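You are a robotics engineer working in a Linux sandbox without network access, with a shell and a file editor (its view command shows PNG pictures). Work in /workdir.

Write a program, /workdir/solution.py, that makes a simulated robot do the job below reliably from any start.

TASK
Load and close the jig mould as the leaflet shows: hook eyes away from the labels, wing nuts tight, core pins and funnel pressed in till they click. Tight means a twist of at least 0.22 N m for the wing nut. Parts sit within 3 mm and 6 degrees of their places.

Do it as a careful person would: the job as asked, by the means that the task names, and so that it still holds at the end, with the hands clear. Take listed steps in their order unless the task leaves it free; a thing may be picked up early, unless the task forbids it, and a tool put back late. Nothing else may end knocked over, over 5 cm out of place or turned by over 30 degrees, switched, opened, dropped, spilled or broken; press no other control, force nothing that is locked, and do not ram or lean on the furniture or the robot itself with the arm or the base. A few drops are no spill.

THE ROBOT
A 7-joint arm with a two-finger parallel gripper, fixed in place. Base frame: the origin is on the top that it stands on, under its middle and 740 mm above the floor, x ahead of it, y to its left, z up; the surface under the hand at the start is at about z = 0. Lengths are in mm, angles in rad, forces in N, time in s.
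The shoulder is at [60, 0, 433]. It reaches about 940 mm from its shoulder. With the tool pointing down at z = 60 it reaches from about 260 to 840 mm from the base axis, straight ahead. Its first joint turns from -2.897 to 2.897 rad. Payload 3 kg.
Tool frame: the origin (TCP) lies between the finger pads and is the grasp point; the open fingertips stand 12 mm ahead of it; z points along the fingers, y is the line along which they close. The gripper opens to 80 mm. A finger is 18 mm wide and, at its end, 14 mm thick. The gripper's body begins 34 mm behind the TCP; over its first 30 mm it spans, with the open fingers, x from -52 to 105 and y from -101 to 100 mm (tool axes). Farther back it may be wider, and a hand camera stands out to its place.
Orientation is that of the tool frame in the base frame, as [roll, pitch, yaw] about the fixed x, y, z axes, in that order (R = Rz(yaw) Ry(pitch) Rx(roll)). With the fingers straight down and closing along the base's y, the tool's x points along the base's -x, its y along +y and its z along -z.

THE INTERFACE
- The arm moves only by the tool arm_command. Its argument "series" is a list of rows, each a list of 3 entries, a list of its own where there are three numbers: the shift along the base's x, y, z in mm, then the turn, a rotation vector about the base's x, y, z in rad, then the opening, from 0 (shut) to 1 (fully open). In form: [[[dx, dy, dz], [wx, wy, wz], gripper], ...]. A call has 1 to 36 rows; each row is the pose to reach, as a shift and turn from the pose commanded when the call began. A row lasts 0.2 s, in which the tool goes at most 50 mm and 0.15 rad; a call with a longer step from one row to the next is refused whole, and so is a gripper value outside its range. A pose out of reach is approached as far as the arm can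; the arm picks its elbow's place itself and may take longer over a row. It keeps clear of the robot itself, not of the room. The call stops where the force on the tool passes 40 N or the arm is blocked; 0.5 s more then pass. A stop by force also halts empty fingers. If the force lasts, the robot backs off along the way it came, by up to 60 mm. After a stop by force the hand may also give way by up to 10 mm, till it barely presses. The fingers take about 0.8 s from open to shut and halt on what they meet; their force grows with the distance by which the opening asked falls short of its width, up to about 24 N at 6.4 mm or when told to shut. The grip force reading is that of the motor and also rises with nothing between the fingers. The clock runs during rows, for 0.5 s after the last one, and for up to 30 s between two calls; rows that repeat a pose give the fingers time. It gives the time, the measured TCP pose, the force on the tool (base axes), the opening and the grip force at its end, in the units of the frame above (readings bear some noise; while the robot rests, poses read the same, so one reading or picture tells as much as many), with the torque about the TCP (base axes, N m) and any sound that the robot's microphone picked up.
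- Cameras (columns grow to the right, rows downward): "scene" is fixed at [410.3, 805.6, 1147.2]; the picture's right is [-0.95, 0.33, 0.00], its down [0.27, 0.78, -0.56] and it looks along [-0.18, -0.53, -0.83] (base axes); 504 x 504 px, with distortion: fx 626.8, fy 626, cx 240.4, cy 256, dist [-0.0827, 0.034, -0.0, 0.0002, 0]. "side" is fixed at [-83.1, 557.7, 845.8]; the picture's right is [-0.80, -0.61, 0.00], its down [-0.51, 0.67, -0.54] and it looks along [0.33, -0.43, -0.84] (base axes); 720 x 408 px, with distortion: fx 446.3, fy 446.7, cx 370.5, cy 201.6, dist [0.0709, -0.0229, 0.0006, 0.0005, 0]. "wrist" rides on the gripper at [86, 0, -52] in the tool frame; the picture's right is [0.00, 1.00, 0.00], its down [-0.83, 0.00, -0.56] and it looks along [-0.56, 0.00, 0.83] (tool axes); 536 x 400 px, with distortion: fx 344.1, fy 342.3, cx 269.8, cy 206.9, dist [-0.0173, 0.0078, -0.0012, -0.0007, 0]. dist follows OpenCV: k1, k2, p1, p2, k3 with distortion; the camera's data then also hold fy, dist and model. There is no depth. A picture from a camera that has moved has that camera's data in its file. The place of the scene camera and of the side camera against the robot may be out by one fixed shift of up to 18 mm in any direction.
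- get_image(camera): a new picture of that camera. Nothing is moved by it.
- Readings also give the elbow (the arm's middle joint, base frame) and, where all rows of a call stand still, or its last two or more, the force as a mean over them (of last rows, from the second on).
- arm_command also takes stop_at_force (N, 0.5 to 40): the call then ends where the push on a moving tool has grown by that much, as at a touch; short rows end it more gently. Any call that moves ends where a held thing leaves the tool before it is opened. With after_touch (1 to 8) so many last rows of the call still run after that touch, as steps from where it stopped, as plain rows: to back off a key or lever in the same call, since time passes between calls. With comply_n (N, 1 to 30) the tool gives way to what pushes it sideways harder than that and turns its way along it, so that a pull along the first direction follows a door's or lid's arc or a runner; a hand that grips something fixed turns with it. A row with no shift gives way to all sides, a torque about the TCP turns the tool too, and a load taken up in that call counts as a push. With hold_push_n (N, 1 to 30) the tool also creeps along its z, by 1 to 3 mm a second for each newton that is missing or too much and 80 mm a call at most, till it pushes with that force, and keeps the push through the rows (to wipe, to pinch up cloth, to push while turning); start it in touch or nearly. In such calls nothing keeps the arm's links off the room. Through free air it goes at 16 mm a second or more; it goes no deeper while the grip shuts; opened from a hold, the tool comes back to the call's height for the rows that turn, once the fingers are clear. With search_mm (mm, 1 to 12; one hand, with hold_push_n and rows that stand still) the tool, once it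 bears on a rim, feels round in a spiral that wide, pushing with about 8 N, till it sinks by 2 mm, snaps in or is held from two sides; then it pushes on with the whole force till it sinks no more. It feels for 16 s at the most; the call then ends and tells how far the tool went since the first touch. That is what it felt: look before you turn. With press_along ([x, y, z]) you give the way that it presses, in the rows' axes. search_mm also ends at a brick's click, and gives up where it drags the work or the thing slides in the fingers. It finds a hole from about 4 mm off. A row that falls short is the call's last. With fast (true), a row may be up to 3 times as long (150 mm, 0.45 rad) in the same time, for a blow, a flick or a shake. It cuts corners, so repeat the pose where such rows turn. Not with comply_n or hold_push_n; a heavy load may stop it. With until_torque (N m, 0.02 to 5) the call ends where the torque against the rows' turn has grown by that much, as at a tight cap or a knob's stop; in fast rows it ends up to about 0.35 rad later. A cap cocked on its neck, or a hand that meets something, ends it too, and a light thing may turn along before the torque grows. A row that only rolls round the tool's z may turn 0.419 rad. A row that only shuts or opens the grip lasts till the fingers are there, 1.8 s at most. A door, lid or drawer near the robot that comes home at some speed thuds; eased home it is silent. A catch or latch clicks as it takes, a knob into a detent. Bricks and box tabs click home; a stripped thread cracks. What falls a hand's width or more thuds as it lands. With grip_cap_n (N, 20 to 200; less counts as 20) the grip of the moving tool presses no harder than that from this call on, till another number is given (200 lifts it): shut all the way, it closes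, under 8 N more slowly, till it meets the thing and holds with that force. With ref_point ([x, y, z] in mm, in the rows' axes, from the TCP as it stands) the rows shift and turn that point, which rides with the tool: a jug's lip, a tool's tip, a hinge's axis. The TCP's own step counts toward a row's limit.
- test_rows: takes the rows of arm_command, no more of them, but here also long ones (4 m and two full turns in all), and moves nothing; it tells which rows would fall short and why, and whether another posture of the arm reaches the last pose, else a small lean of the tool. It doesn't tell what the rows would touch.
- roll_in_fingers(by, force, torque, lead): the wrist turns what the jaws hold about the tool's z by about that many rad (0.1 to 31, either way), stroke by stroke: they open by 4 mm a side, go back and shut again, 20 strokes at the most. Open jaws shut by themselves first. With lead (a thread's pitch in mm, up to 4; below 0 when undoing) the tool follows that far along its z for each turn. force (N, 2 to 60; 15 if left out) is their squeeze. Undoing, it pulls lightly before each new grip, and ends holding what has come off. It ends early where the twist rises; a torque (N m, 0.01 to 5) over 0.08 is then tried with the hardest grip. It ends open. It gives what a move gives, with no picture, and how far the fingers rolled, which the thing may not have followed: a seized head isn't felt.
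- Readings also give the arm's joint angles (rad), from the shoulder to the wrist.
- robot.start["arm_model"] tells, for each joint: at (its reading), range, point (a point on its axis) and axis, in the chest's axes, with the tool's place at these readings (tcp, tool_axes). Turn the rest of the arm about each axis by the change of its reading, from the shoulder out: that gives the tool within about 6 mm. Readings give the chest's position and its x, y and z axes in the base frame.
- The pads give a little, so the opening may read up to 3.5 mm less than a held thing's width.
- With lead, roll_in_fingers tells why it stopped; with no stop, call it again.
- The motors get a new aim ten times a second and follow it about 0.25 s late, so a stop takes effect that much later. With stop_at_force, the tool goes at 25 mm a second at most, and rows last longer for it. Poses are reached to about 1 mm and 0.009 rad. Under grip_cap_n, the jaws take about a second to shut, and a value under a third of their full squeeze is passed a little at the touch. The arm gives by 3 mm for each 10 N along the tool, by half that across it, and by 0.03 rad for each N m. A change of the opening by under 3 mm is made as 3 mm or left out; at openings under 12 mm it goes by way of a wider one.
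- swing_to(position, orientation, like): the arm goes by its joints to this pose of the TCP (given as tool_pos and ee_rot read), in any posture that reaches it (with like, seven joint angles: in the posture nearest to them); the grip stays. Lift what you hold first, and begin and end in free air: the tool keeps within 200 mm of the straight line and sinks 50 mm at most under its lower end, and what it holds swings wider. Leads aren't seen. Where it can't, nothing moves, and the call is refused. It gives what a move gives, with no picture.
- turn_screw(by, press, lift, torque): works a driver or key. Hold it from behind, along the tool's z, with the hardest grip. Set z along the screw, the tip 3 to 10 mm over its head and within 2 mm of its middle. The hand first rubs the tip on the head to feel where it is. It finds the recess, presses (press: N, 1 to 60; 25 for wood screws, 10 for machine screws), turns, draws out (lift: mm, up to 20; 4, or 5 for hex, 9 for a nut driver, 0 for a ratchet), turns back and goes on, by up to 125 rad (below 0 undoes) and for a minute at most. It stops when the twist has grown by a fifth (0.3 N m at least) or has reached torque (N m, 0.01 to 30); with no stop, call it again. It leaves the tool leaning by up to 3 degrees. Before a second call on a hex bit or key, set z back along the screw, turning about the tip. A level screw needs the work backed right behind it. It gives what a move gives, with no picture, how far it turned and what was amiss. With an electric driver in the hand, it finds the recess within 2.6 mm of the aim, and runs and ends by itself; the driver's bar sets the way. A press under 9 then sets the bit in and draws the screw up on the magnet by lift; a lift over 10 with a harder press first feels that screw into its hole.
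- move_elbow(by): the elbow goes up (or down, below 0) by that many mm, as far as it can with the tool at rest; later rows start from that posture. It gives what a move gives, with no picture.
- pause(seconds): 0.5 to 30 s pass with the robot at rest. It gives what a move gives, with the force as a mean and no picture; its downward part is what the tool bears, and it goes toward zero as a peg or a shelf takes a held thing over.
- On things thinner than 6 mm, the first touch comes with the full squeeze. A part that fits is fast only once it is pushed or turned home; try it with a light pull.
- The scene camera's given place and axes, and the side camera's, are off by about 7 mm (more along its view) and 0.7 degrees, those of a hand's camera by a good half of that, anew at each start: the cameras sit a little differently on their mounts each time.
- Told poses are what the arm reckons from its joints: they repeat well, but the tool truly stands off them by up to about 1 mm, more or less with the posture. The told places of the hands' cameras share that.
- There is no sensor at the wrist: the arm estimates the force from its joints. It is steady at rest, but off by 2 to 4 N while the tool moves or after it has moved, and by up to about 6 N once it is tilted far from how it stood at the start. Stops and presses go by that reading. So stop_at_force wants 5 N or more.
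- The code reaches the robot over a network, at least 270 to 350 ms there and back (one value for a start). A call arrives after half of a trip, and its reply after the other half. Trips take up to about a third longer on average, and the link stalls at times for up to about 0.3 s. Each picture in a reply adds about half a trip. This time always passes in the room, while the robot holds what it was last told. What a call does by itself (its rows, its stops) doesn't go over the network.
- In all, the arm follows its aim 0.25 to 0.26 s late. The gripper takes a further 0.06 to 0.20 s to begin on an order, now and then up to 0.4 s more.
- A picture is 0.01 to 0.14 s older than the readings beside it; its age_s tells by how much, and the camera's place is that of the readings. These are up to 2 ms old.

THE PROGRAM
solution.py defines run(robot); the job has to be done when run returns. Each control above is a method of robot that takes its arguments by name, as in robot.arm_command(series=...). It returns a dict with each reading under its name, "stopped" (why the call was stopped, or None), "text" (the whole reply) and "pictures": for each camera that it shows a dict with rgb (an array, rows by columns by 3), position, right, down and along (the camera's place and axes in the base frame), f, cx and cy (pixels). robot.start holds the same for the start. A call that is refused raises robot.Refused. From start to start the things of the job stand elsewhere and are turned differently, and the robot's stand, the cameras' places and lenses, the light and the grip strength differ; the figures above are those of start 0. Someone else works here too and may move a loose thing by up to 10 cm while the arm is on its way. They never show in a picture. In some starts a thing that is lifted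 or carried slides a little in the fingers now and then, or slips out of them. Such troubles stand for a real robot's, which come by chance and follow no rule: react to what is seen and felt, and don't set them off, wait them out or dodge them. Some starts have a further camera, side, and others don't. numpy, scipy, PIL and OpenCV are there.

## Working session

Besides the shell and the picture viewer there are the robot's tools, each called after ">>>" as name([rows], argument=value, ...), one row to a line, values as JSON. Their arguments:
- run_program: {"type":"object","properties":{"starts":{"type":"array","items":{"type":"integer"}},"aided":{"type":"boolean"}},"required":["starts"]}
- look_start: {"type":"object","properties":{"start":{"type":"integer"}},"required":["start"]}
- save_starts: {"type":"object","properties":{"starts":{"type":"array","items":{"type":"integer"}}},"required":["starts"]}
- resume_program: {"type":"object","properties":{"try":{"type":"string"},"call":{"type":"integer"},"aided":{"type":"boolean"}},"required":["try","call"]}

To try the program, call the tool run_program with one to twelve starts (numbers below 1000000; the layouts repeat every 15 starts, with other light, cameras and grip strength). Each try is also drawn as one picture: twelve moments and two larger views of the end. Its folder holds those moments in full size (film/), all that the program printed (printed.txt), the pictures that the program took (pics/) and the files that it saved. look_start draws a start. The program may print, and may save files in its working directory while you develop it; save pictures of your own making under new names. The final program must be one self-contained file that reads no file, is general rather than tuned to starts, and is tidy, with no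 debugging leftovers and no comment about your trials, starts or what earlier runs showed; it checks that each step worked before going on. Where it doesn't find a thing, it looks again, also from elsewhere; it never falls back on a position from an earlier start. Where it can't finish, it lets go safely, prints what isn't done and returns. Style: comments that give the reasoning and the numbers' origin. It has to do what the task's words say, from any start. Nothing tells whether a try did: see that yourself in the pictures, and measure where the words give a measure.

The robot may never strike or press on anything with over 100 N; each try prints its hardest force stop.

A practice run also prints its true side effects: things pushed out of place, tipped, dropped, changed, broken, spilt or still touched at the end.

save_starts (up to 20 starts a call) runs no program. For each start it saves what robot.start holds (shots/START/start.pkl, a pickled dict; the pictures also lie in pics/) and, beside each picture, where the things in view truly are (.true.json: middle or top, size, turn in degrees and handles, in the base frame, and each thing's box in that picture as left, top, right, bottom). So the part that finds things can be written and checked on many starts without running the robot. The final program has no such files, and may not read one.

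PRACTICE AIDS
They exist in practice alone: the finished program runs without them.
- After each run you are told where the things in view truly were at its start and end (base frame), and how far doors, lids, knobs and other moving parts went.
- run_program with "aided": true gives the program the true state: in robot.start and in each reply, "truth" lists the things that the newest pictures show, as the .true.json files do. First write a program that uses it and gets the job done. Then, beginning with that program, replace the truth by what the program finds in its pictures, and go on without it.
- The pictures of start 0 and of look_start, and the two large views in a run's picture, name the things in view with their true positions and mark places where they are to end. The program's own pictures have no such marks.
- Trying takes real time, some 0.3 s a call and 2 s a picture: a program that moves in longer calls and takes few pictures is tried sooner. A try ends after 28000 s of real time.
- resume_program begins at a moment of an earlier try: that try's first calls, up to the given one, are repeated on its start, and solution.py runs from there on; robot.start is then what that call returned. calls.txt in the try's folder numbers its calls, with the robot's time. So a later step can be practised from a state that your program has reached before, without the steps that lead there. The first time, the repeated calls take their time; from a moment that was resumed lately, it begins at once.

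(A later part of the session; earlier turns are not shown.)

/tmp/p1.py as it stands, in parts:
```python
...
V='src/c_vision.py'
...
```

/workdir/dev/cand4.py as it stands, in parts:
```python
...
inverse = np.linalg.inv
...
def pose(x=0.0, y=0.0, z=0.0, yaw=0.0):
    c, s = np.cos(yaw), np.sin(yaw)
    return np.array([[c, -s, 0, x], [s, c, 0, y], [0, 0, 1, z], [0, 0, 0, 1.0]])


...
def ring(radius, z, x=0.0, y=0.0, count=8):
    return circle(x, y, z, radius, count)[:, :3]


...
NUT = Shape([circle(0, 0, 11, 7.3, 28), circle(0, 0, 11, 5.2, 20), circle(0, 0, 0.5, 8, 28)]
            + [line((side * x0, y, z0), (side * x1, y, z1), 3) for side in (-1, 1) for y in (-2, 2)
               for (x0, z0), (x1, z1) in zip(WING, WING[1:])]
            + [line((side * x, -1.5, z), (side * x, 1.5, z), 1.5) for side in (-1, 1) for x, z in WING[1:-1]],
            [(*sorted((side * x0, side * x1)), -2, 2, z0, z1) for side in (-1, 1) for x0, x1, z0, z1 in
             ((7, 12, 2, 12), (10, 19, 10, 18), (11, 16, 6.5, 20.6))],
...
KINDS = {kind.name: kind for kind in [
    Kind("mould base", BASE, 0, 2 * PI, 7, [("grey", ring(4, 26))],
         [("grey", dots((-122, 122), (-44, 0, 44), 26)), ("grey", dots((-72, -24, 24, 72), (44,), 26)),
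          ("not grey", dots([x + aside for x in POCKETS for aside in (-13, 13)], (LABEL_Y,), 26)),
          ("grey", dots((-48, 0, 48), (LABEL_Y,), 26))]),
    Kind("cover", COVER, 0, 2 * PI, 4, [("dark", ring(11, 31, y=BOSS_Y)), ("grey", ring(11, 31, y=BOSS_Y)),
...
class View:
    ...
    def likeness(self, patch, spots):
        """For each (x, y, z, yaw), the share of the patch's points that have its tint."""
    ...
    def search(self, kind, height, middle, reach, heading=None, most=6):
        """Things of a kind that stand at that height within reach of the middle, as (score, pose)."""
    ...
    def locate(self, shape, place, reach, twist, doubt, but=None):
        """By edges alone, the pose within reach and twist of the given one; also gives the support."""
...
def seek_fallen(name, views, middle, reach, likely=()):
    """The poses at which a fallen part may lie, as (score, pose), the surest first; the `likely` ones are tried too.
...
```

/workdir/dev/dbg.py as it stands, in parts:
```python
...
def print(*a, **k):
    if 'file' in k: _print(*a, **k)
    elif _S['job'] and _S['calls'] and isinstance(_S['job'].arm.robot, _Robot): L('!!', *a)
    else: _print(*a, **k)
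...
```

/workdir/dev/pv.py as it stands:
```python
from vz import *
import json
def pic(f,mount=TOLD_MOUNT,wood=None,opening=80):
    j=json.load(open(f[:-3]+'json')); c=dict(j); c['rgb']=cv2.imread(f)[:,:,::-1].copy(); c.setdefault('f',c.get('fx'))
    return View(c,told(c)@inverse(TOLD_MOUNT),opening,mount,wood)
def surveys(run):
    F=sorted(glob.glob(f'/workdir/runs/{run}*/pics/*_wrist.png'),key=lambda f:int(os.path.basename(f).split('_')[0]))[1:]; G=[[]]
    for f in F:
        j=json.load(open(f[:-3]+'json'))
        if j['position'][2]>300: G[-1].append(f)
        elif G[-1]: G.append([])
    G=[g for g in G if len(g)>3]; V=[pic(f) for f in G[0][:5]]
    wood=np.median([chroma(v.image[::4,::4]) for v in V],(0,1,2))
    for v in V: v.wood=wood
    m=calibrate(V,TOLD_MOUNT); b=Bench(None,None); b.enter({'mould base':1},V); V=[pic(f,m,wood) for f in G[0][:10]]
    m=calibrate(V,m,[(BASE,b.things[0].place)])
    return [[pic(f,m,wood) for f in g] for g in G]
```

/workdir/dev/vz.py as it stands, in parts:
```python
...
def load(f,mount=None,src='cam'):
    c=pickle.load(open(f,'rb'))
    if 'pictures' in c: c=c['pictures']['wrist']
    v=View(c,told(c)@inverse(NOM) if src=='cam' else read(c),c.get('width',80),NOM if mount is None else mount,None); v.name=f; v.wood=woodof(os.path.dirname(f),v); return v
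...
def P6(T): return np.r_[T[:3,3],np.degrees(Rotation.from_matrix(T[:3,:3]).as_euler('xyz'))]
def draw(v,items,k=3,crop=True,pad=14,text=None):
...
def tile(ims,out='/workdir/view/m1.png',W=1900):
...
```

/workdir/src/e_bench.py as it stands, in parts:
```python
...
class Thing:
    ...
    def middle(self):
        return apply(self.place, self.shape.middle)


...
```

>>> run_program(starts=[223], aided=true)

```text
start 223: the program ran to its end; ended at 1682 s after 1002 calls; force stops 0; side effects: none; picture: runs/055_start223/film.png
truly, at the start (base frame, mm): mould base middle [290.0, -56.0, 32.0], turned -135.0 degrees; cavity insert middle [375.0, 249.0, 9.0], turned -97.0 degrees; heavy jig hook middle [114.0, -208.0, 19.0], turned -145.0 degrees; cavity insert middle [524.0, 28.0, 9.0], turned -137.0 degrees; heavy jig hook middle [74.0, -235.0, 19.0], turned -145.0 degrees; cavity insert middle [476.0, 141.0, 9.0], turned -141.0 degrees; heavy jig hook middle [35.0, -263.0, 19.0], turned -145.0 degrees; cavity insert middle [366.0, 133.0, 9.0], turned -141.0 degrees; heavy jig hook middle [-4.0, -290.0, 19.0], turned -145.0 degrees; dowel pin middle [258.0, -376.0, 27.0], turned -155.0 degrees; dowel pin middle [215.0, -396.0, 27.0], turned -155.0 degrees; mould cover middle [400.0, -134.0, 16.0], turned -128.0 degrees; thick washer middle [492.0, 258.0, 4.0], turned -166.0 degrees; thick washer middle [547.0, 104.0, 4.0], turned -140.0 degrees; wing nut middle [534.0, 215.0, 11.0], turned -127.0 degrees; wing nut middle [710.0, 40.0, 11.0], turned 165.0 degrees
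truly, at the end (base frame, mm): mould base middle [326.0, -89.0, 32.0], turned -135.0 degrees; cavity insert middle [376.0, -38.0, 27.0], turned -135.0 degrees; heavy jig hook middle [373.0, -35.0, 35.0], turned -136.0 degrees; cavity insert middle [343.0, -72.0, 27.0], turned -135.0 degrees; heavy jig hook middle [340.0, -68.0, 35.0], turned -135.0 degrees; cavity insert middle [309.0, -106.0, 27.0], turned -135.0 degrees; heavy jig hook middle [273.0, -136.0, 35.0], turned -135.0 degrees; cavity insert middle [275.0, -140.0, 27.0], turned -135.0 degrees; heavy jig hook middle [307.0, -102.0, 35.0], turned -135.0 degrees; dowel pin middle [423.0, -26.0, 34.0], turned -169.0 degrees; dowel pin middle [263.0, -186.0, 34.0], turned 55.0 degrees; mould cover middle [326.0, -90.0, 52.0], turned -135.0 degrees; thick washer middle [392.0, 4.0, 50.0], turned 125.0 degrees; thick washer middle [232.0, -156.0, 50.0], turned -23.0 degrees; wing nut middle [534.0, 215.0, 11.0], turned -127.0 degrees; wing nut middle [710.0, 40.0, 11.0], turned 165.0 degrees
Trying again: the arm stopped in row 4: the held thing left the tool.
Trying again: the washer is not where it was.
Trying again: the wing nut is not where it was.
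Trying again: the wing nut is not where it was.
Trying again: the wing nut is not where it was.
Trying again: the wing nut is not where it was.
Trying again: the wing nut is not where it was.
Trying again: the wing nut is not where it was.
Trying again: the wing nut is not where it was.
Trying again: the wing nut is not where it was.
Trying again: the wing nut is not where it was.
Gave up on wing nut 1: the fingers did not close on the wing nut.
Not done: wing nut 1, running wing nut 1 down, wing nut 2, tightening wing nut 2, tightening wing nut 1, checking wing nut 2, putting the mould back, core pin 1, core pin 2, core pin 3, core pin 4, the funnel, clearing the hand.
```

```bash
cd /workdir/dev; cat > t64.py <<'E'
from pv import *
G=surveys('055_start223'); print([len(g) for g in G]); V=G[0]; m=inverse(V[0].tool)@V[0].camera
F=sorted(glob.glob('/workdir/runs/055_start223/pics/*_wrist.png'),key=lambda f:int(os.path.basename(f).split('_')[0]))
L=[]
for f in F:
    n=int(os.path.basename(f).split('_')[0]); v=pic(f,m,V[0].wood,34)
    if n>560 and v.tool[2,3]<250: L.append((n,v)); print(n,P6(v.tool))
pickle.dump((m,V[0].wood),open('t64.pk','wb'))
tile([draw(v,[],k=0.88,crop=False,text=str(n)) for n,v in L[-16:]])
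E
timeout 300 python3 t64.py
```

```text
[18, 14]
563 [ 215.46 -397.36  114.61  179.99    0.27  112.33]
565 [ 215.56 -396.55   83.7   179.98    0.26  112.33]
577 [ 228.92 -154.32  114.34 -179.84   -0.04  -45.23]
580 [ 228.13 -153.07   67.56  179.71   -0.16  -45.25]
606 [ 391.61 -128.33  115.37  179.72    0.31  142.01]
608 [ 391.58 -128.2    65.01 -179.69   -0.13  142.02]
619 [ 400.37 -134.86  139.43  179.72    0.16  142.08]
622 [ 400.34 -134.61  140.42 -179.73    0.14 -173.13]
625 [ 400.44 -135.29  140.55 -179.95   -0.1  -127.91]
631 [ 392.95 -128.15  114.5   179.94   -0.27  -38.23]
633 [ 393.09 -127.51   65.85  179.88    0.23  -37.4 ]
643 [ 284.77  -48.06  115.03 -179.8    -0.18  -45.26]
646 [ 284.56  -48.89   92.   -179.79   -0.2   -45.24]
664 [283.84 -48.73 112.18 179.67  -0.21 -45.63]
670 [ 283.98  -48.66  115.17 -180.     -0.02   44.93]
680 [ 319.69  -85.    114.26 -179.78    0.64   45.08]
686 [ 547.71  102.56  114.97  179.99    0.24 -157.44]
688 [ 546.37  102.99   54.52 -179.98    0.22 -157.4 ]
749 [ 492.71  257.28  115.51 -179.81    0.01 -157.68]
751 [ 492.32  256.11   54.74 -179.82   -0.17 -157.26]
761 [ 393.65    2.67  115.65 -179.88    0.3   134.71]
764 [ 391.96    2.85   82.88 -179.88    0.32  134.7 ]
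773 [ 392.75    2.06   98.79 -179.58   -0.48  134.7 ]
779 [ 631.46  135.12  114.81 -179.87    0.27 -157.75]
781 [ 631.57  135.44   54.45  179.76   -0.03 -157.24]
792 [ 232.02 -157.8   114.78 -179.83   -0.01  -45.33]
795 [ 233.18 -156.73   83.05  179.69   -0.16  -44.84]
802 [ 232.8  -156.91   98.25  179.69   -0.16  -44.85]
808 [ 533.45  213.18  139.86 -179.95   -0.29  -44.98]
811 [ 534.61  213.1   139.86 -179.75    0.11  -89.99]
814 [ 534.75  213.15  140.35 -179.91    0.23 -134.52]
817 [ 651.61  279.79  139.75 -179.81   -0.23 -134.51]
820 [651.72 280.72 140.3  179.97   0.13 -89.83]
823 [652.07 280.86 139.56 179.93  -0.09 -44.64]
832 [635.8  334.08 114.85 179.77  20.25  92.67]
836 [636.58 317.47 140.74 179.82  -0.17  92.75]
839 [ 637.03  317.58  139.13 -179.73    0.28  137.56]
842 [ 636.67  317.52  140.07  179.95   -0.02 -177.16]
848 [ 689.61  279.57  115.26 -179.95   -0.16  -46.51]
850 [ 685.96  281.85   62.84 -179.98   -0.1   -53.3 ]
855 [ 684.61  285.33  140.66 -180.     -0.09  -53.28]
858 [685.31 284.99 139.74 179.84   0.09  -8.35]
861 [683.8  285.29 140.07 179.99   0.25  36.58]
867 [633.78 332.32 115.08 179.98  20.1  165.35]
871 [ 649.42  328.69  139.84 -179.75    0.03  165.5 ]
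874 [ 650.2   328.72  139.79 -179.95   -0.01 -149.65]
877 [ 650.24  328.86  139.95  179.74   -0.3  -105.02]
881 [ 533.79  212.94  140.14 -179.84    0.16 -105.07]
884 [ 534.83  212.94  139.6  -179.87    0.   -149.89]
887 [534.54 213.02 139.9  179.93   0.2  165.49]
890 [651.75 279.96 140.19 179.92   0.19 165.51]
893 [ 651.71  280.95  139.8   179.99   -0.4  -149.44]
896 [ 651.77  281.52  139.42 -179.88    0.21 -104.73]
901 [700.04 266.93 115.5  179.77  20.05   3.63]
903 [ 694.88  267.07   59.64 -179.82   19.9     9.73]
909 [678.93 263.11 140.91 179.84   0.14   9.7 ]
912 [679.66 264.01 139.86 179.87   0.04 -35.2 ]
915 [ 677.82  263.86  139.74 -179.85   -0.17  -80.02]
926 [634.53 332.99 114.61 179.93  20.4  141.5 ]
930 [648.58 322.13 140.07 179.97   0.11 141.52]
933 [ 648.26  321.43  139.82 -179.95   -0.12 -173.61]
936 [ 648.73  322.53  139.93 -179.8    -0.11 -128.75]
946 [697.44 270.23 114.87 179.86  20.03 -12.48]
948 [ 700.75  275.14   62.86 -179.66   19.85   -1.7 ]
953 [684.91 275.56 139.71 179.72   0.14  -1.86]
956 [683.96 275.3  140.13 179.84  -0.18 -46.68]
959 [685.6  274.74 140.44 179.95   0.09 -91.89]
970 [633.98 331.81 114.96 179.88  20.32 149.9 ]
974 [650.87 323.59 140.54 179.97   0.16 150.1 ]
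977 [ 649.78  323.99  139.43 -179.75   -0.18 -165.04]
980 [ 649.71  322.73  139.95 -179.78    0.03 -120.33]
990 [ 699.89  268.86  115.09 -179.95   20.1   -13.83]
992 [698.4  274.34  60.87 179.81  19.8  -17.64]
997 [ 684.84  279.47  139.95 -179.81    0.17  -17.81]
1000 [683.09 278.41 140.27 179.99  -0.09 -62.25]
1003 [ 684.27  278.52  139.53  179.9    -0.18 -107.42]
1014 [ 633.58  331.91  116.1  -179.97   19.76  145.37]
1018 [ 648.65  322.13  139.37 -179.72    0.51  145.6 ]
1021 [ 649.37  321.9   140.72 -179.82   -0.25 -169.91]
1024 [ 647.94  321.22  139.6  -179.92    0.06 -124.77]
1027 [ 534.03  213.61  139.47 -179.93    0.11 -124.82]
1030 [ 534.55  212.25  140.32  179.88    0.15 -169.43]
1033 [534.18 213.49 140.63 179.89  -0.24 145.35]
1036 [ 651.29  280.29  139.8  -179.84    0.14  145.42]
1039 [ 651.61  280.85  140.    179.82    0.07 -169.58]
1042 [ 651.4   280.28  139.62  179.99   -0.05 -125.  ]
1047 [ 744.95  206.22  114.49 -179.72    0.12 -176.36]
1049 [ 746.37  203.91   66.79 -179.94   -0.27 -172.74]
```

View /workdir/view/m1.png

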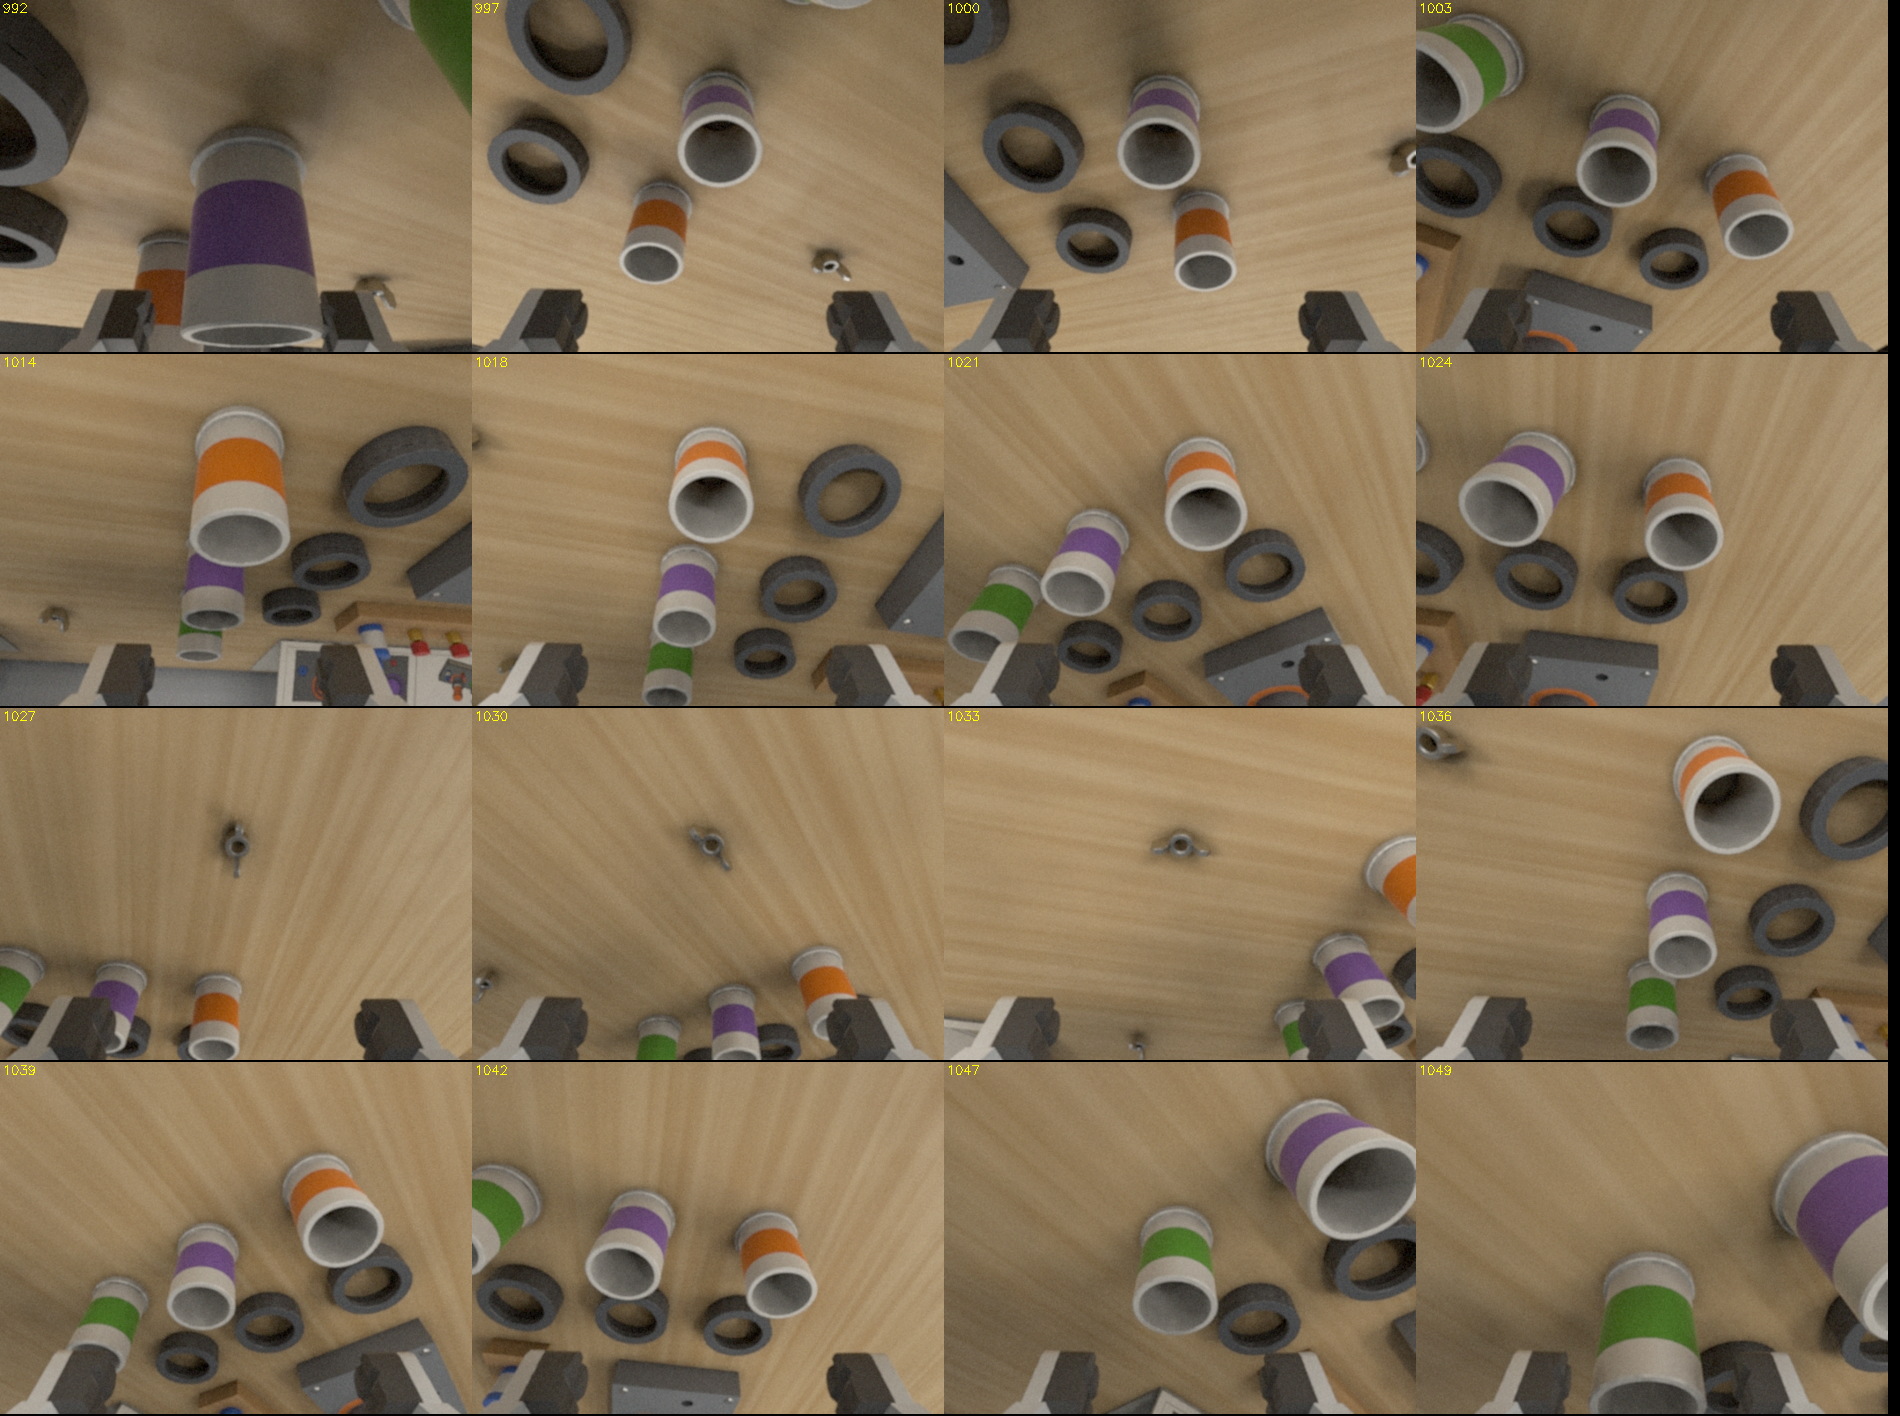

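```bash
cd /workdir/dev; cat > t65.py <<'E'
from pv import *
m,wood=pickle.load(open('t64.pk','rb')); k=KINDS['wing nut']
def V(ns,o=80): return [pic(f'/workdir/runs/055_start223/pics/{n}_wrist.png',m,wood,o) for n in ns]
P=pose(534,215,0,np.radians(-127))
for ns,spot in (((808,811,814),(534,215,10)),((881,884,887),(534,215,10)),((817,820,823),(651,280,10))):
    W=V(ns)
    print(ns,[(round(float(s),2),P6(p).round().tolist()) for s,p in seek_fallen('wing nut',W,np.array(spot,float),85)[:4]])
    for v in W:
        print('    ',[(round(float(s),2),*P6(p)[[0,1,5]].round().tolist()) for s,p in v.search(k,0,np.array(spot),100)], round(v.locate(NUT,P,12,0.3,[3,3,0,0,0,.075])[1],2), [round(float(v.likeness((t,pts),np.array([[534,215,0,np.radians(-127)]]))[0]),2) for t,pts in k.rings+k.patches+[('pale',ring(6,11))]])
G=surveys('055_start223')
for g in G:
    print('survey')
    for v in g:
        R=[(round(float(s),2),*p[:2,3].round().astype(int).tolist()) for c in ((534,215),(710,40)) for s,p in v.search(k,0,np.array(c),6,most=2)[:1]]
        if R: print('  ',v.middle().round(),R)
E
timeout 400 python3 t65.py
```

```text
(808, 811, 814) [(0.94, [534.0, 214.0, 0.0, 0.0, 0.0, 53.0]), (0.92, [534.0, 214.0, -0.0, 0.0, 0.0, 53.0]), (0.8, [534.0, 214.0, 0.0, 2.0, 1.0, 53.0]), (0.79, [534.0, 214.0, -0.0, -0.0, 1.0, 53.0])]
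     [(0.7, 534.0, 214.0, 54.0), (0.41, 534.0, 214.0, 104.0), (0.41, 534.0, 214.0, 10.0), (0.37, 535.0, 214.0, 95.0), (0.23, 531.0, 213.0, -180.0), (0.18, 536.0, 226.0, 75.0)] 0.77 [0.89, 0.97, 0.9, 0.87]
     [(0.52, 534.0, 215.0, 53.0), (0.31, 534.0, 214.0, 126.0), (0.29, 534.0, 214.0, 130.0), (0.28, 534.0, 214.0, 85.0), (0.27, 534.0, 213.0, 20.0), (0.23, 529.0, 204.0, 49.0)] 0.45 [0.83, 0.94, 0.93, 0.81]
     [(0.52, 534.0, 214.0, 53.0), (0.34, 534.0, 213.0, 85.0), (0.33, 534.0, 213.0, 117.0), (0.27, 534.0, 214.0, 179.0), (0.18, 532.0, 204.0, 110.0), (0.17, 533.0, 203.0, 81.0)] 0.59 [0.81, 0.91, 0.94, 0.82]
(881, 884, 887) [(0.76, [534.0, 214.0, 0.0, 0.0, 0.0, 53.0]), (0.75, [534.0, 214.0, 0.0, 0.0, 0.0, 54.0]), (0.75, [534.0, 214.0, 0.0, 0.0, 0.0, 53.0]), (0.73, [534.0, 214.0, 1.0, 0.0, 0.0, 52.0])]
     [(0.47, 534.0, 214.0, 53.0), (0.29, 534.0, 213.0, 114.0), (0.25, 534.0, 213.0, 19.0), (0.25, 534.0, 213.0, 148.0), (0.23, 530.0, 203.0, 54.0), (0.22, 529.0, 203.0, 87.0)] 0.42 [0.8, 0.95, 0.94, 0.8]
     [(0.47, 534.0, 214.0, 60.0), (0.35, 534.0, 214.0, 91.0), (0.35, 534.0, 214.0, 142.0), (0.33, 534.0, 214.0, -179.0), (0.16, 534.0, 203.0, 124.0), (0.14, 525.0, 206.0, 54.0)] 0.61 [0.81, 0.91, 0.91, 0.79]
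     [(0.53, 534.0, 214.0, 53.0), (0.42, 534.0, 214.0, 27.0), (0.4, 534.0, 214.0, 25.0), (0.36, 534.0, 214.0, 140.0), (0.36, 534.0, 214.0, 87.0), (0.22, 526.0, 205.0, 59.0)] 0.58 [0.89, 0.91, 0.9, 0.87]
(817, 820, 823) [(0.59, [637.0, 309.0, 5.0, 60.0, -4.0, -176.0]), (0.58, [636.0, 308.0, 6.0, 59.0, -6.0, -178.0]), (0.51, [637.0, 308.0, 6.0, 59.0, -6.0, -178.0]), (0.42, [638.0, 306.0, 8.0, 90.0, 0.0, -173.0])]
     [(0.28, 736.0, 326.0, 10.0), (0.26, 735.0, 328.0, 88.0), (0.26, 736.0, 326.0, 141.0), (0.23, 682.0, 262.0, 97.0), (0.22, 735.0, 332.0, 88.0), (0.22, 735.0, 332.0, 85.0)] 0.0 [0.4, 0.4, 0.4, 0.4]
     [(0.33, 685.0, 371.0, 142.0), (0.33, 694.0, 368.0, 164.0), (0.31, 687.0, 372.0, 106.0), (0.31, 693.0, 370.0, 130.0), (0.3, 690.0, 370.0, -2.0), (0.28, 689.0, 370.0, -2.0)] 0.74 [0.85, 0.64, 0.69, 0.85]
     [(0.25, 685.0, 305.0, 152.0), (0.24, 692.0, 300.0, 28.0), (0.22, 693.0, 300.0, 1.0), (0.21, 678.0, 293.0, 73.0), (0.2, 684.0, 305.0, 91.0), (0.18, 684.0, 304.0, 58.0)] 0.7 [0.91, 0.95, 0.9, 0.9]
survey
   [366.  83.] [(0.44, 535, 214)]
   [449. 191.] [(0.3, 535, 214)]
   [578.  64.] [(0.54, 534, 213), (0.39, 710, 39)]
   [710. -15.] [(0.58, 534, 213), (0.45, 710, 38)]
   [423.  -8.] [(0.41, 535, 214)]
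   [640. 226.] [(0.49, 535, 213), (0.46, 710, 39)]
   [487. 352.] [(0.42, 535, 214)]
survey
   [486. 157.] [(0.42, 535, 214)]
   [616.  30.] [(0.49, 534, 214), (0.37, 712, 39)]
   [458. -36.] [(0.34, 534, 213)]
   [748. -48.] [(0.42, 709, 39)]
   [679. 194.] [(0.49, 534, 214), (0.41, 712, 38)]
   [522. 319.] [(0.38, 534, 214)]
```

```bash
cd /workdir; ls dev | head -100; cmp solution.py dev/cand4.py; grep -n "def \|^class " src/*.py | sed -n 1,260p
```

```text
base0.py
base1.py
build.sh
cal.pk
cam.py
cand1.py
cand2.py
cand3.py
cand4.py
ctl.py
d5.py
dbg.py
drop.py
e1.py
e2.py
e3.py
ed.py
ev.sh
fit2.py
fit3.py
fit4.py
fit5.py
fitbase.py
fitbase2.py
geo.py
kin.py
leaf.py
lg.sh
log.txt
mont.py
off.py
off2.py
off3.py
p1.py
p2.py
p3.py
p4.py
p5.py
p6.py
p7.py
p8.py
pv.py
res.sh
seg.sh
src_bak_049
src_bak_052
src_pre
t1.py
t10.py
t11.py
t12.py
t13.py
t14.py
t15.py
t16.py
t17.py
t18.py
t19.py
t2.py
t20.py
t21.py
t22.py
t23.py
t24.py
t25.py
t26.py
t27.py
t28.py
t29.py
t3.py
t30.py
t31.py
t32.py
t33.py
t34.py
t35.py
t36.py
t37.py
t38.py
t39.py
t4.py
t40.py
t41.py
t42.pk
t42.py
t43.py
t44.py
t45.py
t45.txt
t45b.txt
t46.py
t47.py
t48.pk
t48.py
t49.py
t5.py
t50.py
t51.out
t51.py
t52.py
src/a_geometry.py:22:class Trouble(Exception):
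src/a_geometry.py:26:class NoWay(Trouble):
src/a_geometry.py:30:class FellShort(NoWay):
src/a_geometry.py:34:class Lost(Trouble):
src/a_geometry.py:46:def pose(x=0.0, y=0.0, z=0.0, yaw=0.0):
src/a_geometry.py:51:def turn(vector):
src/a_geometry.py:58:def hand(x, y, z, yaw, lean=0.0):
src/a_geometry.py:63:def shifted(place, x=0.0, y=0.0, z=0.0):
src/a_geometry.py:68:def at_height(place, z):
src/a_geometry.py:72:def spun(place, angle):
src/a_geometry.py:77:def apply(place, points):
src/a_geometry.py:81:def yaw_of(place):
src/a_geometry.py:86:def tilt_of(place):
src/a_geometry.py:90:def turn_between(a, b):
src/a_geometry.py:94:def distance(a, b):
src/a_geometry.py:98:def wrapped(angle):
src/a_geometry.py:102:def unit(vectors):
src/a_geometry.py:107:def between(start, path, step, step_angle=0.13):
src/a_geometry.py:120:def to_polar(place):
src/a_geometry.py:129:def from_polar(values):
src/a_geometry.py:135:def arc(start, end):
src/a_geometry.py:143:def boxes(*spans):
src/a_geometry.py:149:def moved(place, solids):
src/a_geometry.py:155:def corners_of(solids):
src/a_geometry.py:160:def lowest(place, solids):
src/a_geometry.py:164:def gap(first, second):
src/b_shapes.py:6:def line(start, end, step=4.0):
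src/b_shapes.py:14:def outline(corners, z, step=4.0):
src/b_shapes.py:18:def rectangle(x0, x1, y0, y1, z, step=4.0):
src/b_shapes.py:22:def circle(x, y, z, radius, count=16, first=0.0, last=2 * PI):
src/b_shapes.py:28:def ring(radius, z, x=0.0, y=0.0, count=8):
src/b_shapes.py:32:def dots(xs, ys, zs):
src/b_shapes.py:36:class Shape:
src/b_shapes.py:39:    def __init__(self, edges=(), blocks=(), rounds=(), wire=None, bounds=None):
src/b_shapes.py:50:    def foot(self, place):
src/b_shapes.py:54:    def contours(self, eye):
src/b_shapes.py:68:    def hides(self, points, eye, margin):
src/b_shapes.py:141:def fingers(opening):
src/b_shapes.py:153:class Kind:
src/b_shapes.py:161:    def __init__(self, name, shape, height, period, step, rings, patches=()):
src/c_vision.py:5:def orientation_maps(image, weak):
src/c_vision.py:12:def adjusted(place, change):
src/c_vision.py:17:def nudged(place, change):
src/c_vision.py:28:def chroma(image):
src/c_vision.py:32:class View:
src/c_vision.py:35:    def __init__(self, picture, tool, opening, mount, wood, things=()):
src/c_vision.py:42:    def middle(self):
src/c_vision.py:46:    def pixels(self, points):
src/c_vision.py:55:    def shows(self, points, but=None):
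src/c_vision.py:67:    def own_edges(self, shape, place):
src/c_vision.py:73:    def visible_edges(self, shape, place, but=None):
src/c_vision.py:77:    def shown(self, shape, place):
src/c_vision.py:81:    def project(self, edges, places):
src/c_vision.py:89:    def sample(self, image, pixels):
src/c_vision.py:93:    def colour(self, points):
src/c_vision.py:98:    def nearness(self, red, blue, spread):
src/c_vision.py:101:    def paint(self, image, place, solids, value):
src/c_vision.py:106:    def tinted(self, tint):
src/c_vision.py:132:    def likeness(self, patch, spots):
src/c_vision.py:142:    def search(self, kind, height, middle, reach, heading=None, most=6):
src/c_vision.py:180:    def silhouette(self, shape, place):
src/c_vision.py:190:    def suits(self, name, place, places, blur, count):
src/c_vision.py:196:        def share(points, places):
src/c_vision.py:208:    def glimpses(self, name, rest, period, height, middle, reach):
src/c_vision.py:230:    def locate(self, shape, place, reach, twist, doubt, but=None):
src/c_vision.py:248:    def without_known(self, maps):
src/c_vision.py:263:    def agreement(self, edges, places, blur, novel=False):
src/c_vision.py:277:    def match(self, edges, place, reach):
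src/c_vision.py:293:    def fit(self, shape, place, doubt, but=None):
src/c_vision.py:303:def fit_edges(sights, doubt, reaches):
src/c_vision.py:333:def settle(name, place, views, changes, blur):
src/c_vision.py:342:def refine(name, place, views, spread):
src/c_vision.py:352:def seek_fallen(name, views, middle, reach, likely=()):
src/c_vision.py:375:    def merit(score, place):
src/c_vision.py:388:def calibrate(views, mount, landmarks=()):
src/c_vision.py:394:    def seen(view, change):
src/c_vision.py:397:    def darkness(view, mounts, outs, zs):
src/c_vision.py:415:            def placing(change, view=view, place=place, first=6 + 3 * number):
src/d_arm.py:5:class Chain:
src/d_arm.py:8:    def __init__(self, start):
src/d_arm.py:15:    def forward(self, joints):
src/d_arm.py:28:    def follow(self, joints, path):
src/d_arm.py:43:    def strain(self, joints, points):
src/d_arm.py:49:    def alternatives(self, joints, place):
src/d_arm.py:66:class Arm:
src/d_arm.py:69:    def __init__(self, robot):
src/d_arm.py:77:    def place(self):
src/d_arm.py:83:    def height(self):
src/d_arm.py:87:    def width(self):
src/d_arm.py:91:    def joints(self):
src/d_arm.py:95:    def dropped(self):
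src/d_arm.py:99:    def rows(self, poses):
src/d_arm.py:109:    def command(self, poses, **options):
src/d_arm.py:115:    def reaches(self, path):
src/d_arm.py:122:    def go(self, *path, step=40):
src/d_arm.py:135:    def rise(self, z, step=20):
src/d_arm.py:149:    def trim(self, goal):
src/d_arm.py:159:    def feel(self, goal, step=1.6, force=6):
src/d_arm.py:167:    def lower(self, z, step=1.6, force=6):
src/d_arm.py:170:    def press(self, force, rows, path=(), **options):
src/d_arm.py:174:    def bear_down(self, force, rows):
src/d_arm.py:184:    def ease(self):
src/d_arm.py:189:    def grip(self, opening):
src/d_arm.py:194:    def swing(self, postures):
src/d_arm.py:205:    def relax(self):
src/d_arm.py:207:        def strain(postures):
src/d_arm.py:215:    def routes(self, start, joints, goal, then, clear):
src/d_arm.py:226:        def leg(a, b):
src/d_arm.py:259:    def change_posture(self, goal, then, clear):
src/d_arm.py:278:    def travel(self, goal, then, clear, step=40):
src/e_bench.py:15:def finger_boxes(opening, tip=12):
src/e_bench.py:20:def raised(place):
src/e_bench.py:25:class Thing:
src/e_bench.py:31:    def __init__(self, name, shape, place):
src/e_bench.py:38:    def middle(self):
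src/e_bench.py:42:class Bench:
src/e_bench.py:45:    def __init__(self, robot, arm):
src/e_bench.py:51:    def look(self, without=None):
src/e_bench.py:62:    def located(self, *but):
src/e_bench.py:65:    def loose(self, name):
src/e_bench.py:68:    def seated(self, name=None):
src/e_bench.py:71:    def seat(self, thing, seat):
src/e_bench.py:76:    def obstacles(self, *but):
src/e_bench.py:79:    def clear(self, path):
src/e_bench.py:85:    def travel(self, goal, then=()):
src/e_bench.py:88:    def travel_over(self, thing):
src/e_bench.py:98:    def free_spots(self):
src/e_bench.py:111:    def look_down_at(self, x, y):
src/e_bench.py:128:    def climb(self):
src/e_bench.py:139:    def descend(self):
src/e_bench.py:150:    def views_of(self, spots):
src/e_bench.py:157:    def views_round(self, spot):
src/e_bench.py:169:    def sightings(self, kind, views, dim):
src/e_bench.py:200:    def enter(self, wanted, views, dim=False):
src/e_bench.py:211:    def find_mould(self):
src/e_bench.py:227:    def find_mould_again(self):
src/e_bench.py:245:    def survey(self, wanted):
src/e_bench.py:273:    def enter_holder(self):
src/e_bench.py:285:    def dowel_holes(self):
src/e_bench.py:289:    def enter_rack(self, views):
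src/e_bench.py:301:    def enter_strangers(self, views):
src/e_bench.py:324:    def lose(self, thing):
src/e_bench.py:331:    def refute(self, thing):
src/e_bench.py:336:    def refutals(self, shape, place):
src/e_bench.py:339:    def find_again(self, thing, seat):
src/e_bench.py:364:    def back_in_hole(self, thing, views):
src/e_bench.py:370:    def may_lie(self, thing, place):
src/e_bench.py:388:    def measure(self, thing, reach=12):
src/e_bench.py:403:    def follow(self, thing, riders, reach):
src/e_bench.py:415:    def measure_mould(self, view, reach=20):
src/e_bench.py:427:    def uppermost(self):
src/e_bench.py:430:    def fit_mould(self, view):
src/e_bench.py:455:    def move_mould(self, place):
src/e_bench.py:461:    def measure_held(self, view):
src/e_bench.py:468:        def fitted(start, doubt):
src/e_bench.py:473:        def oddness(in_hand):
src/f_hands.py:8:class Grip:
src/f_hands.py:11:    def __init__(self, place, opening, width, cost=0.0, may_swivel=False):
src/f_hands.py:15:    def way(self, thing):
src/f_hands.py:22:def tips_at(x, y, z, yaw, lean):
src/f_hands.py:28:def all_round(z, opening, width):
src/f_hands.py:69:def tips_height(thing, z):
src/f_hands.py:77:def pinches(thing, leans=LEANS):
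src/f_hands.py:95:def snatches(thing):
src/f_hands.py:115:def right_way_up(thing):
src/f_hands.py:121:def seating_grips(thing):
src/f_hands.py:132:def rolling(thing):
src/f_hands.py:145:def touches(spots):
src/f_hands.py:162:def awkwardness(place):
src/f_hands.py:168:class Hands:
src/f_hands.py:171:    def __init__(self, arm, bench):
src/f_hands.py:176:    def in_reach(self, place):
src/f_hands.py:184:    def crowding(self, thing, grip, slack=0.0):
src/f_hands.py:194:    def seat_options(self, shape, seat, grip):
src/f_hands.py:208:    def plans(self, things, seat=None, grips=None):
src/f_hands.py:229:    def come_over(self, plans, shift=(0, 0)):
src/f_hands.py:239:    def stand_over(self, point, depth):
src/f_hands.py:255:    def make_room(self, thing, parts, seat):
src/f_hands.py:278:    def slide(self, thing, shift, riders=()):
src/f_hands.py:283:        def free(touch):
src/f_hands.py:313:    def pick(self, thing, grip):
src/f_hands.py:340:    def close_on(self, thing, grip, near, there):
src/f_hands.py:354:    def holds(self):
src/f_hands.py:357:    def check_hold(self, view):
src/f_hands.py:362:    def bring(self, seat, hover):
src/f_hands.py:374:    def align(self, seat, hover):
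src/f_hands.py:394:    def above(self, seat):
src/f_hands.py:398:    def set_down(self, place):
src/f_hands.py:414:    def put_back(self):
src/f_hands.py:426:    def set_aside(self, roll, will_do):
src/f_hands.py:447:    def rearrange(self, thing, seat):
src/f_hands.py:449:        def goes_on():
src/f_hands.py:460:    def draw_mould(self, goal, near_enough):
src/f_hands.py:490:    def let_go(self, seat, *margins):
src/g_job.py:15:class Job:
src/g_job.py:16:    def __init__(self, robot):
src/g_job.py:26:    def survey(self):
src/g_job.py:30:    def read_labels(self):
src/g_job.py:43:    def persist(self, method, *arguments):
src/g_job.py:58:    def empty_hand(self):
src/g_job.py:71:    def choose(self, name, seat):
src/g_job.py:100:    def lies_in(self, thing, seat):
src/g_job.py:107:    def install(self, name, seat):
src/g_job.py:128:    def sink(self, seat):
src/g_job.py:136:    def touching(self, thing, spot, opening):
src/g_job.py:150:    def push_home(self, thing, spot, opening, force):
src/g_job.py:157:    def inspect(self, thing):
src/g_job.py:171:    def confirm(self, thing):
src/g_job.py:178:    def put_insert(self, seat):
src/g_job.py:192:    def settle_insert(self, thing):
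src/g_job.py:201:    def put_hook(self, seat):
src/g_job.py:207:    def settle_hook(self, thing):
src/g_job.py:230:    def put_dowel(self, seat):
src/g_job.py:238:    def settle_dowel(self, thing):
src/g_job.py:242:    def put_cover(self, seat):
src/g_job.py:250:    def settle_cover(self, thing):
src/g_job.py:255:    def put_washer(self, seat):
src/g_job.py:262:    def put_nut(self, seat):
src/g_job.py:276:    def put_snap(self, seat):
src/g_job.py:287:    def settle_snap(self, thing):
src/g_job.py:299:    def wrist_range(self):
src/g_job.py:320:    def twist(self, angle, step, **options):
src/g_job.py:324:    def stroke(self, first_yaw):
src/g_job.py:328:    def seat_nut(self, nut, z, yaw):
src/g_job.py:333:    def measure_nut(self, nut):
src/g_job.py:352:    def go_to_nut(self, nut):
src/g_job.py:370:    def take_nut(self, nut, low, high, every):
src/g_job.py:384:    def leave_nut(self, nut, first_yaw):
src/g_job.py:393:    def screw(self, end, tight):
src/g_job.py:412:    def run_down(self, nut, due, low, high):
src/g_job.py:423:    def tighten(self, nut, low, high):
src/g_job.py:444:    def find_parts(self):
src/g_job.py:448:    def load_insert(self, pocket):
src/g_job.py:451:    def load_hook(self, pocket):
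src/g_job.py:455:    def check_hook(self, pocket):
src/g_job.py:468:    def put_rack_back(self):
src/g_job.py:476:    def draw_mould_out(self):
src/g_job.py:487:    def put_mould_back(self):
src/g_job.py:490:    def steps(self):
src/g_job.py:515:    def give_up(self):
src/g_job.py:528:def run(robot):
```

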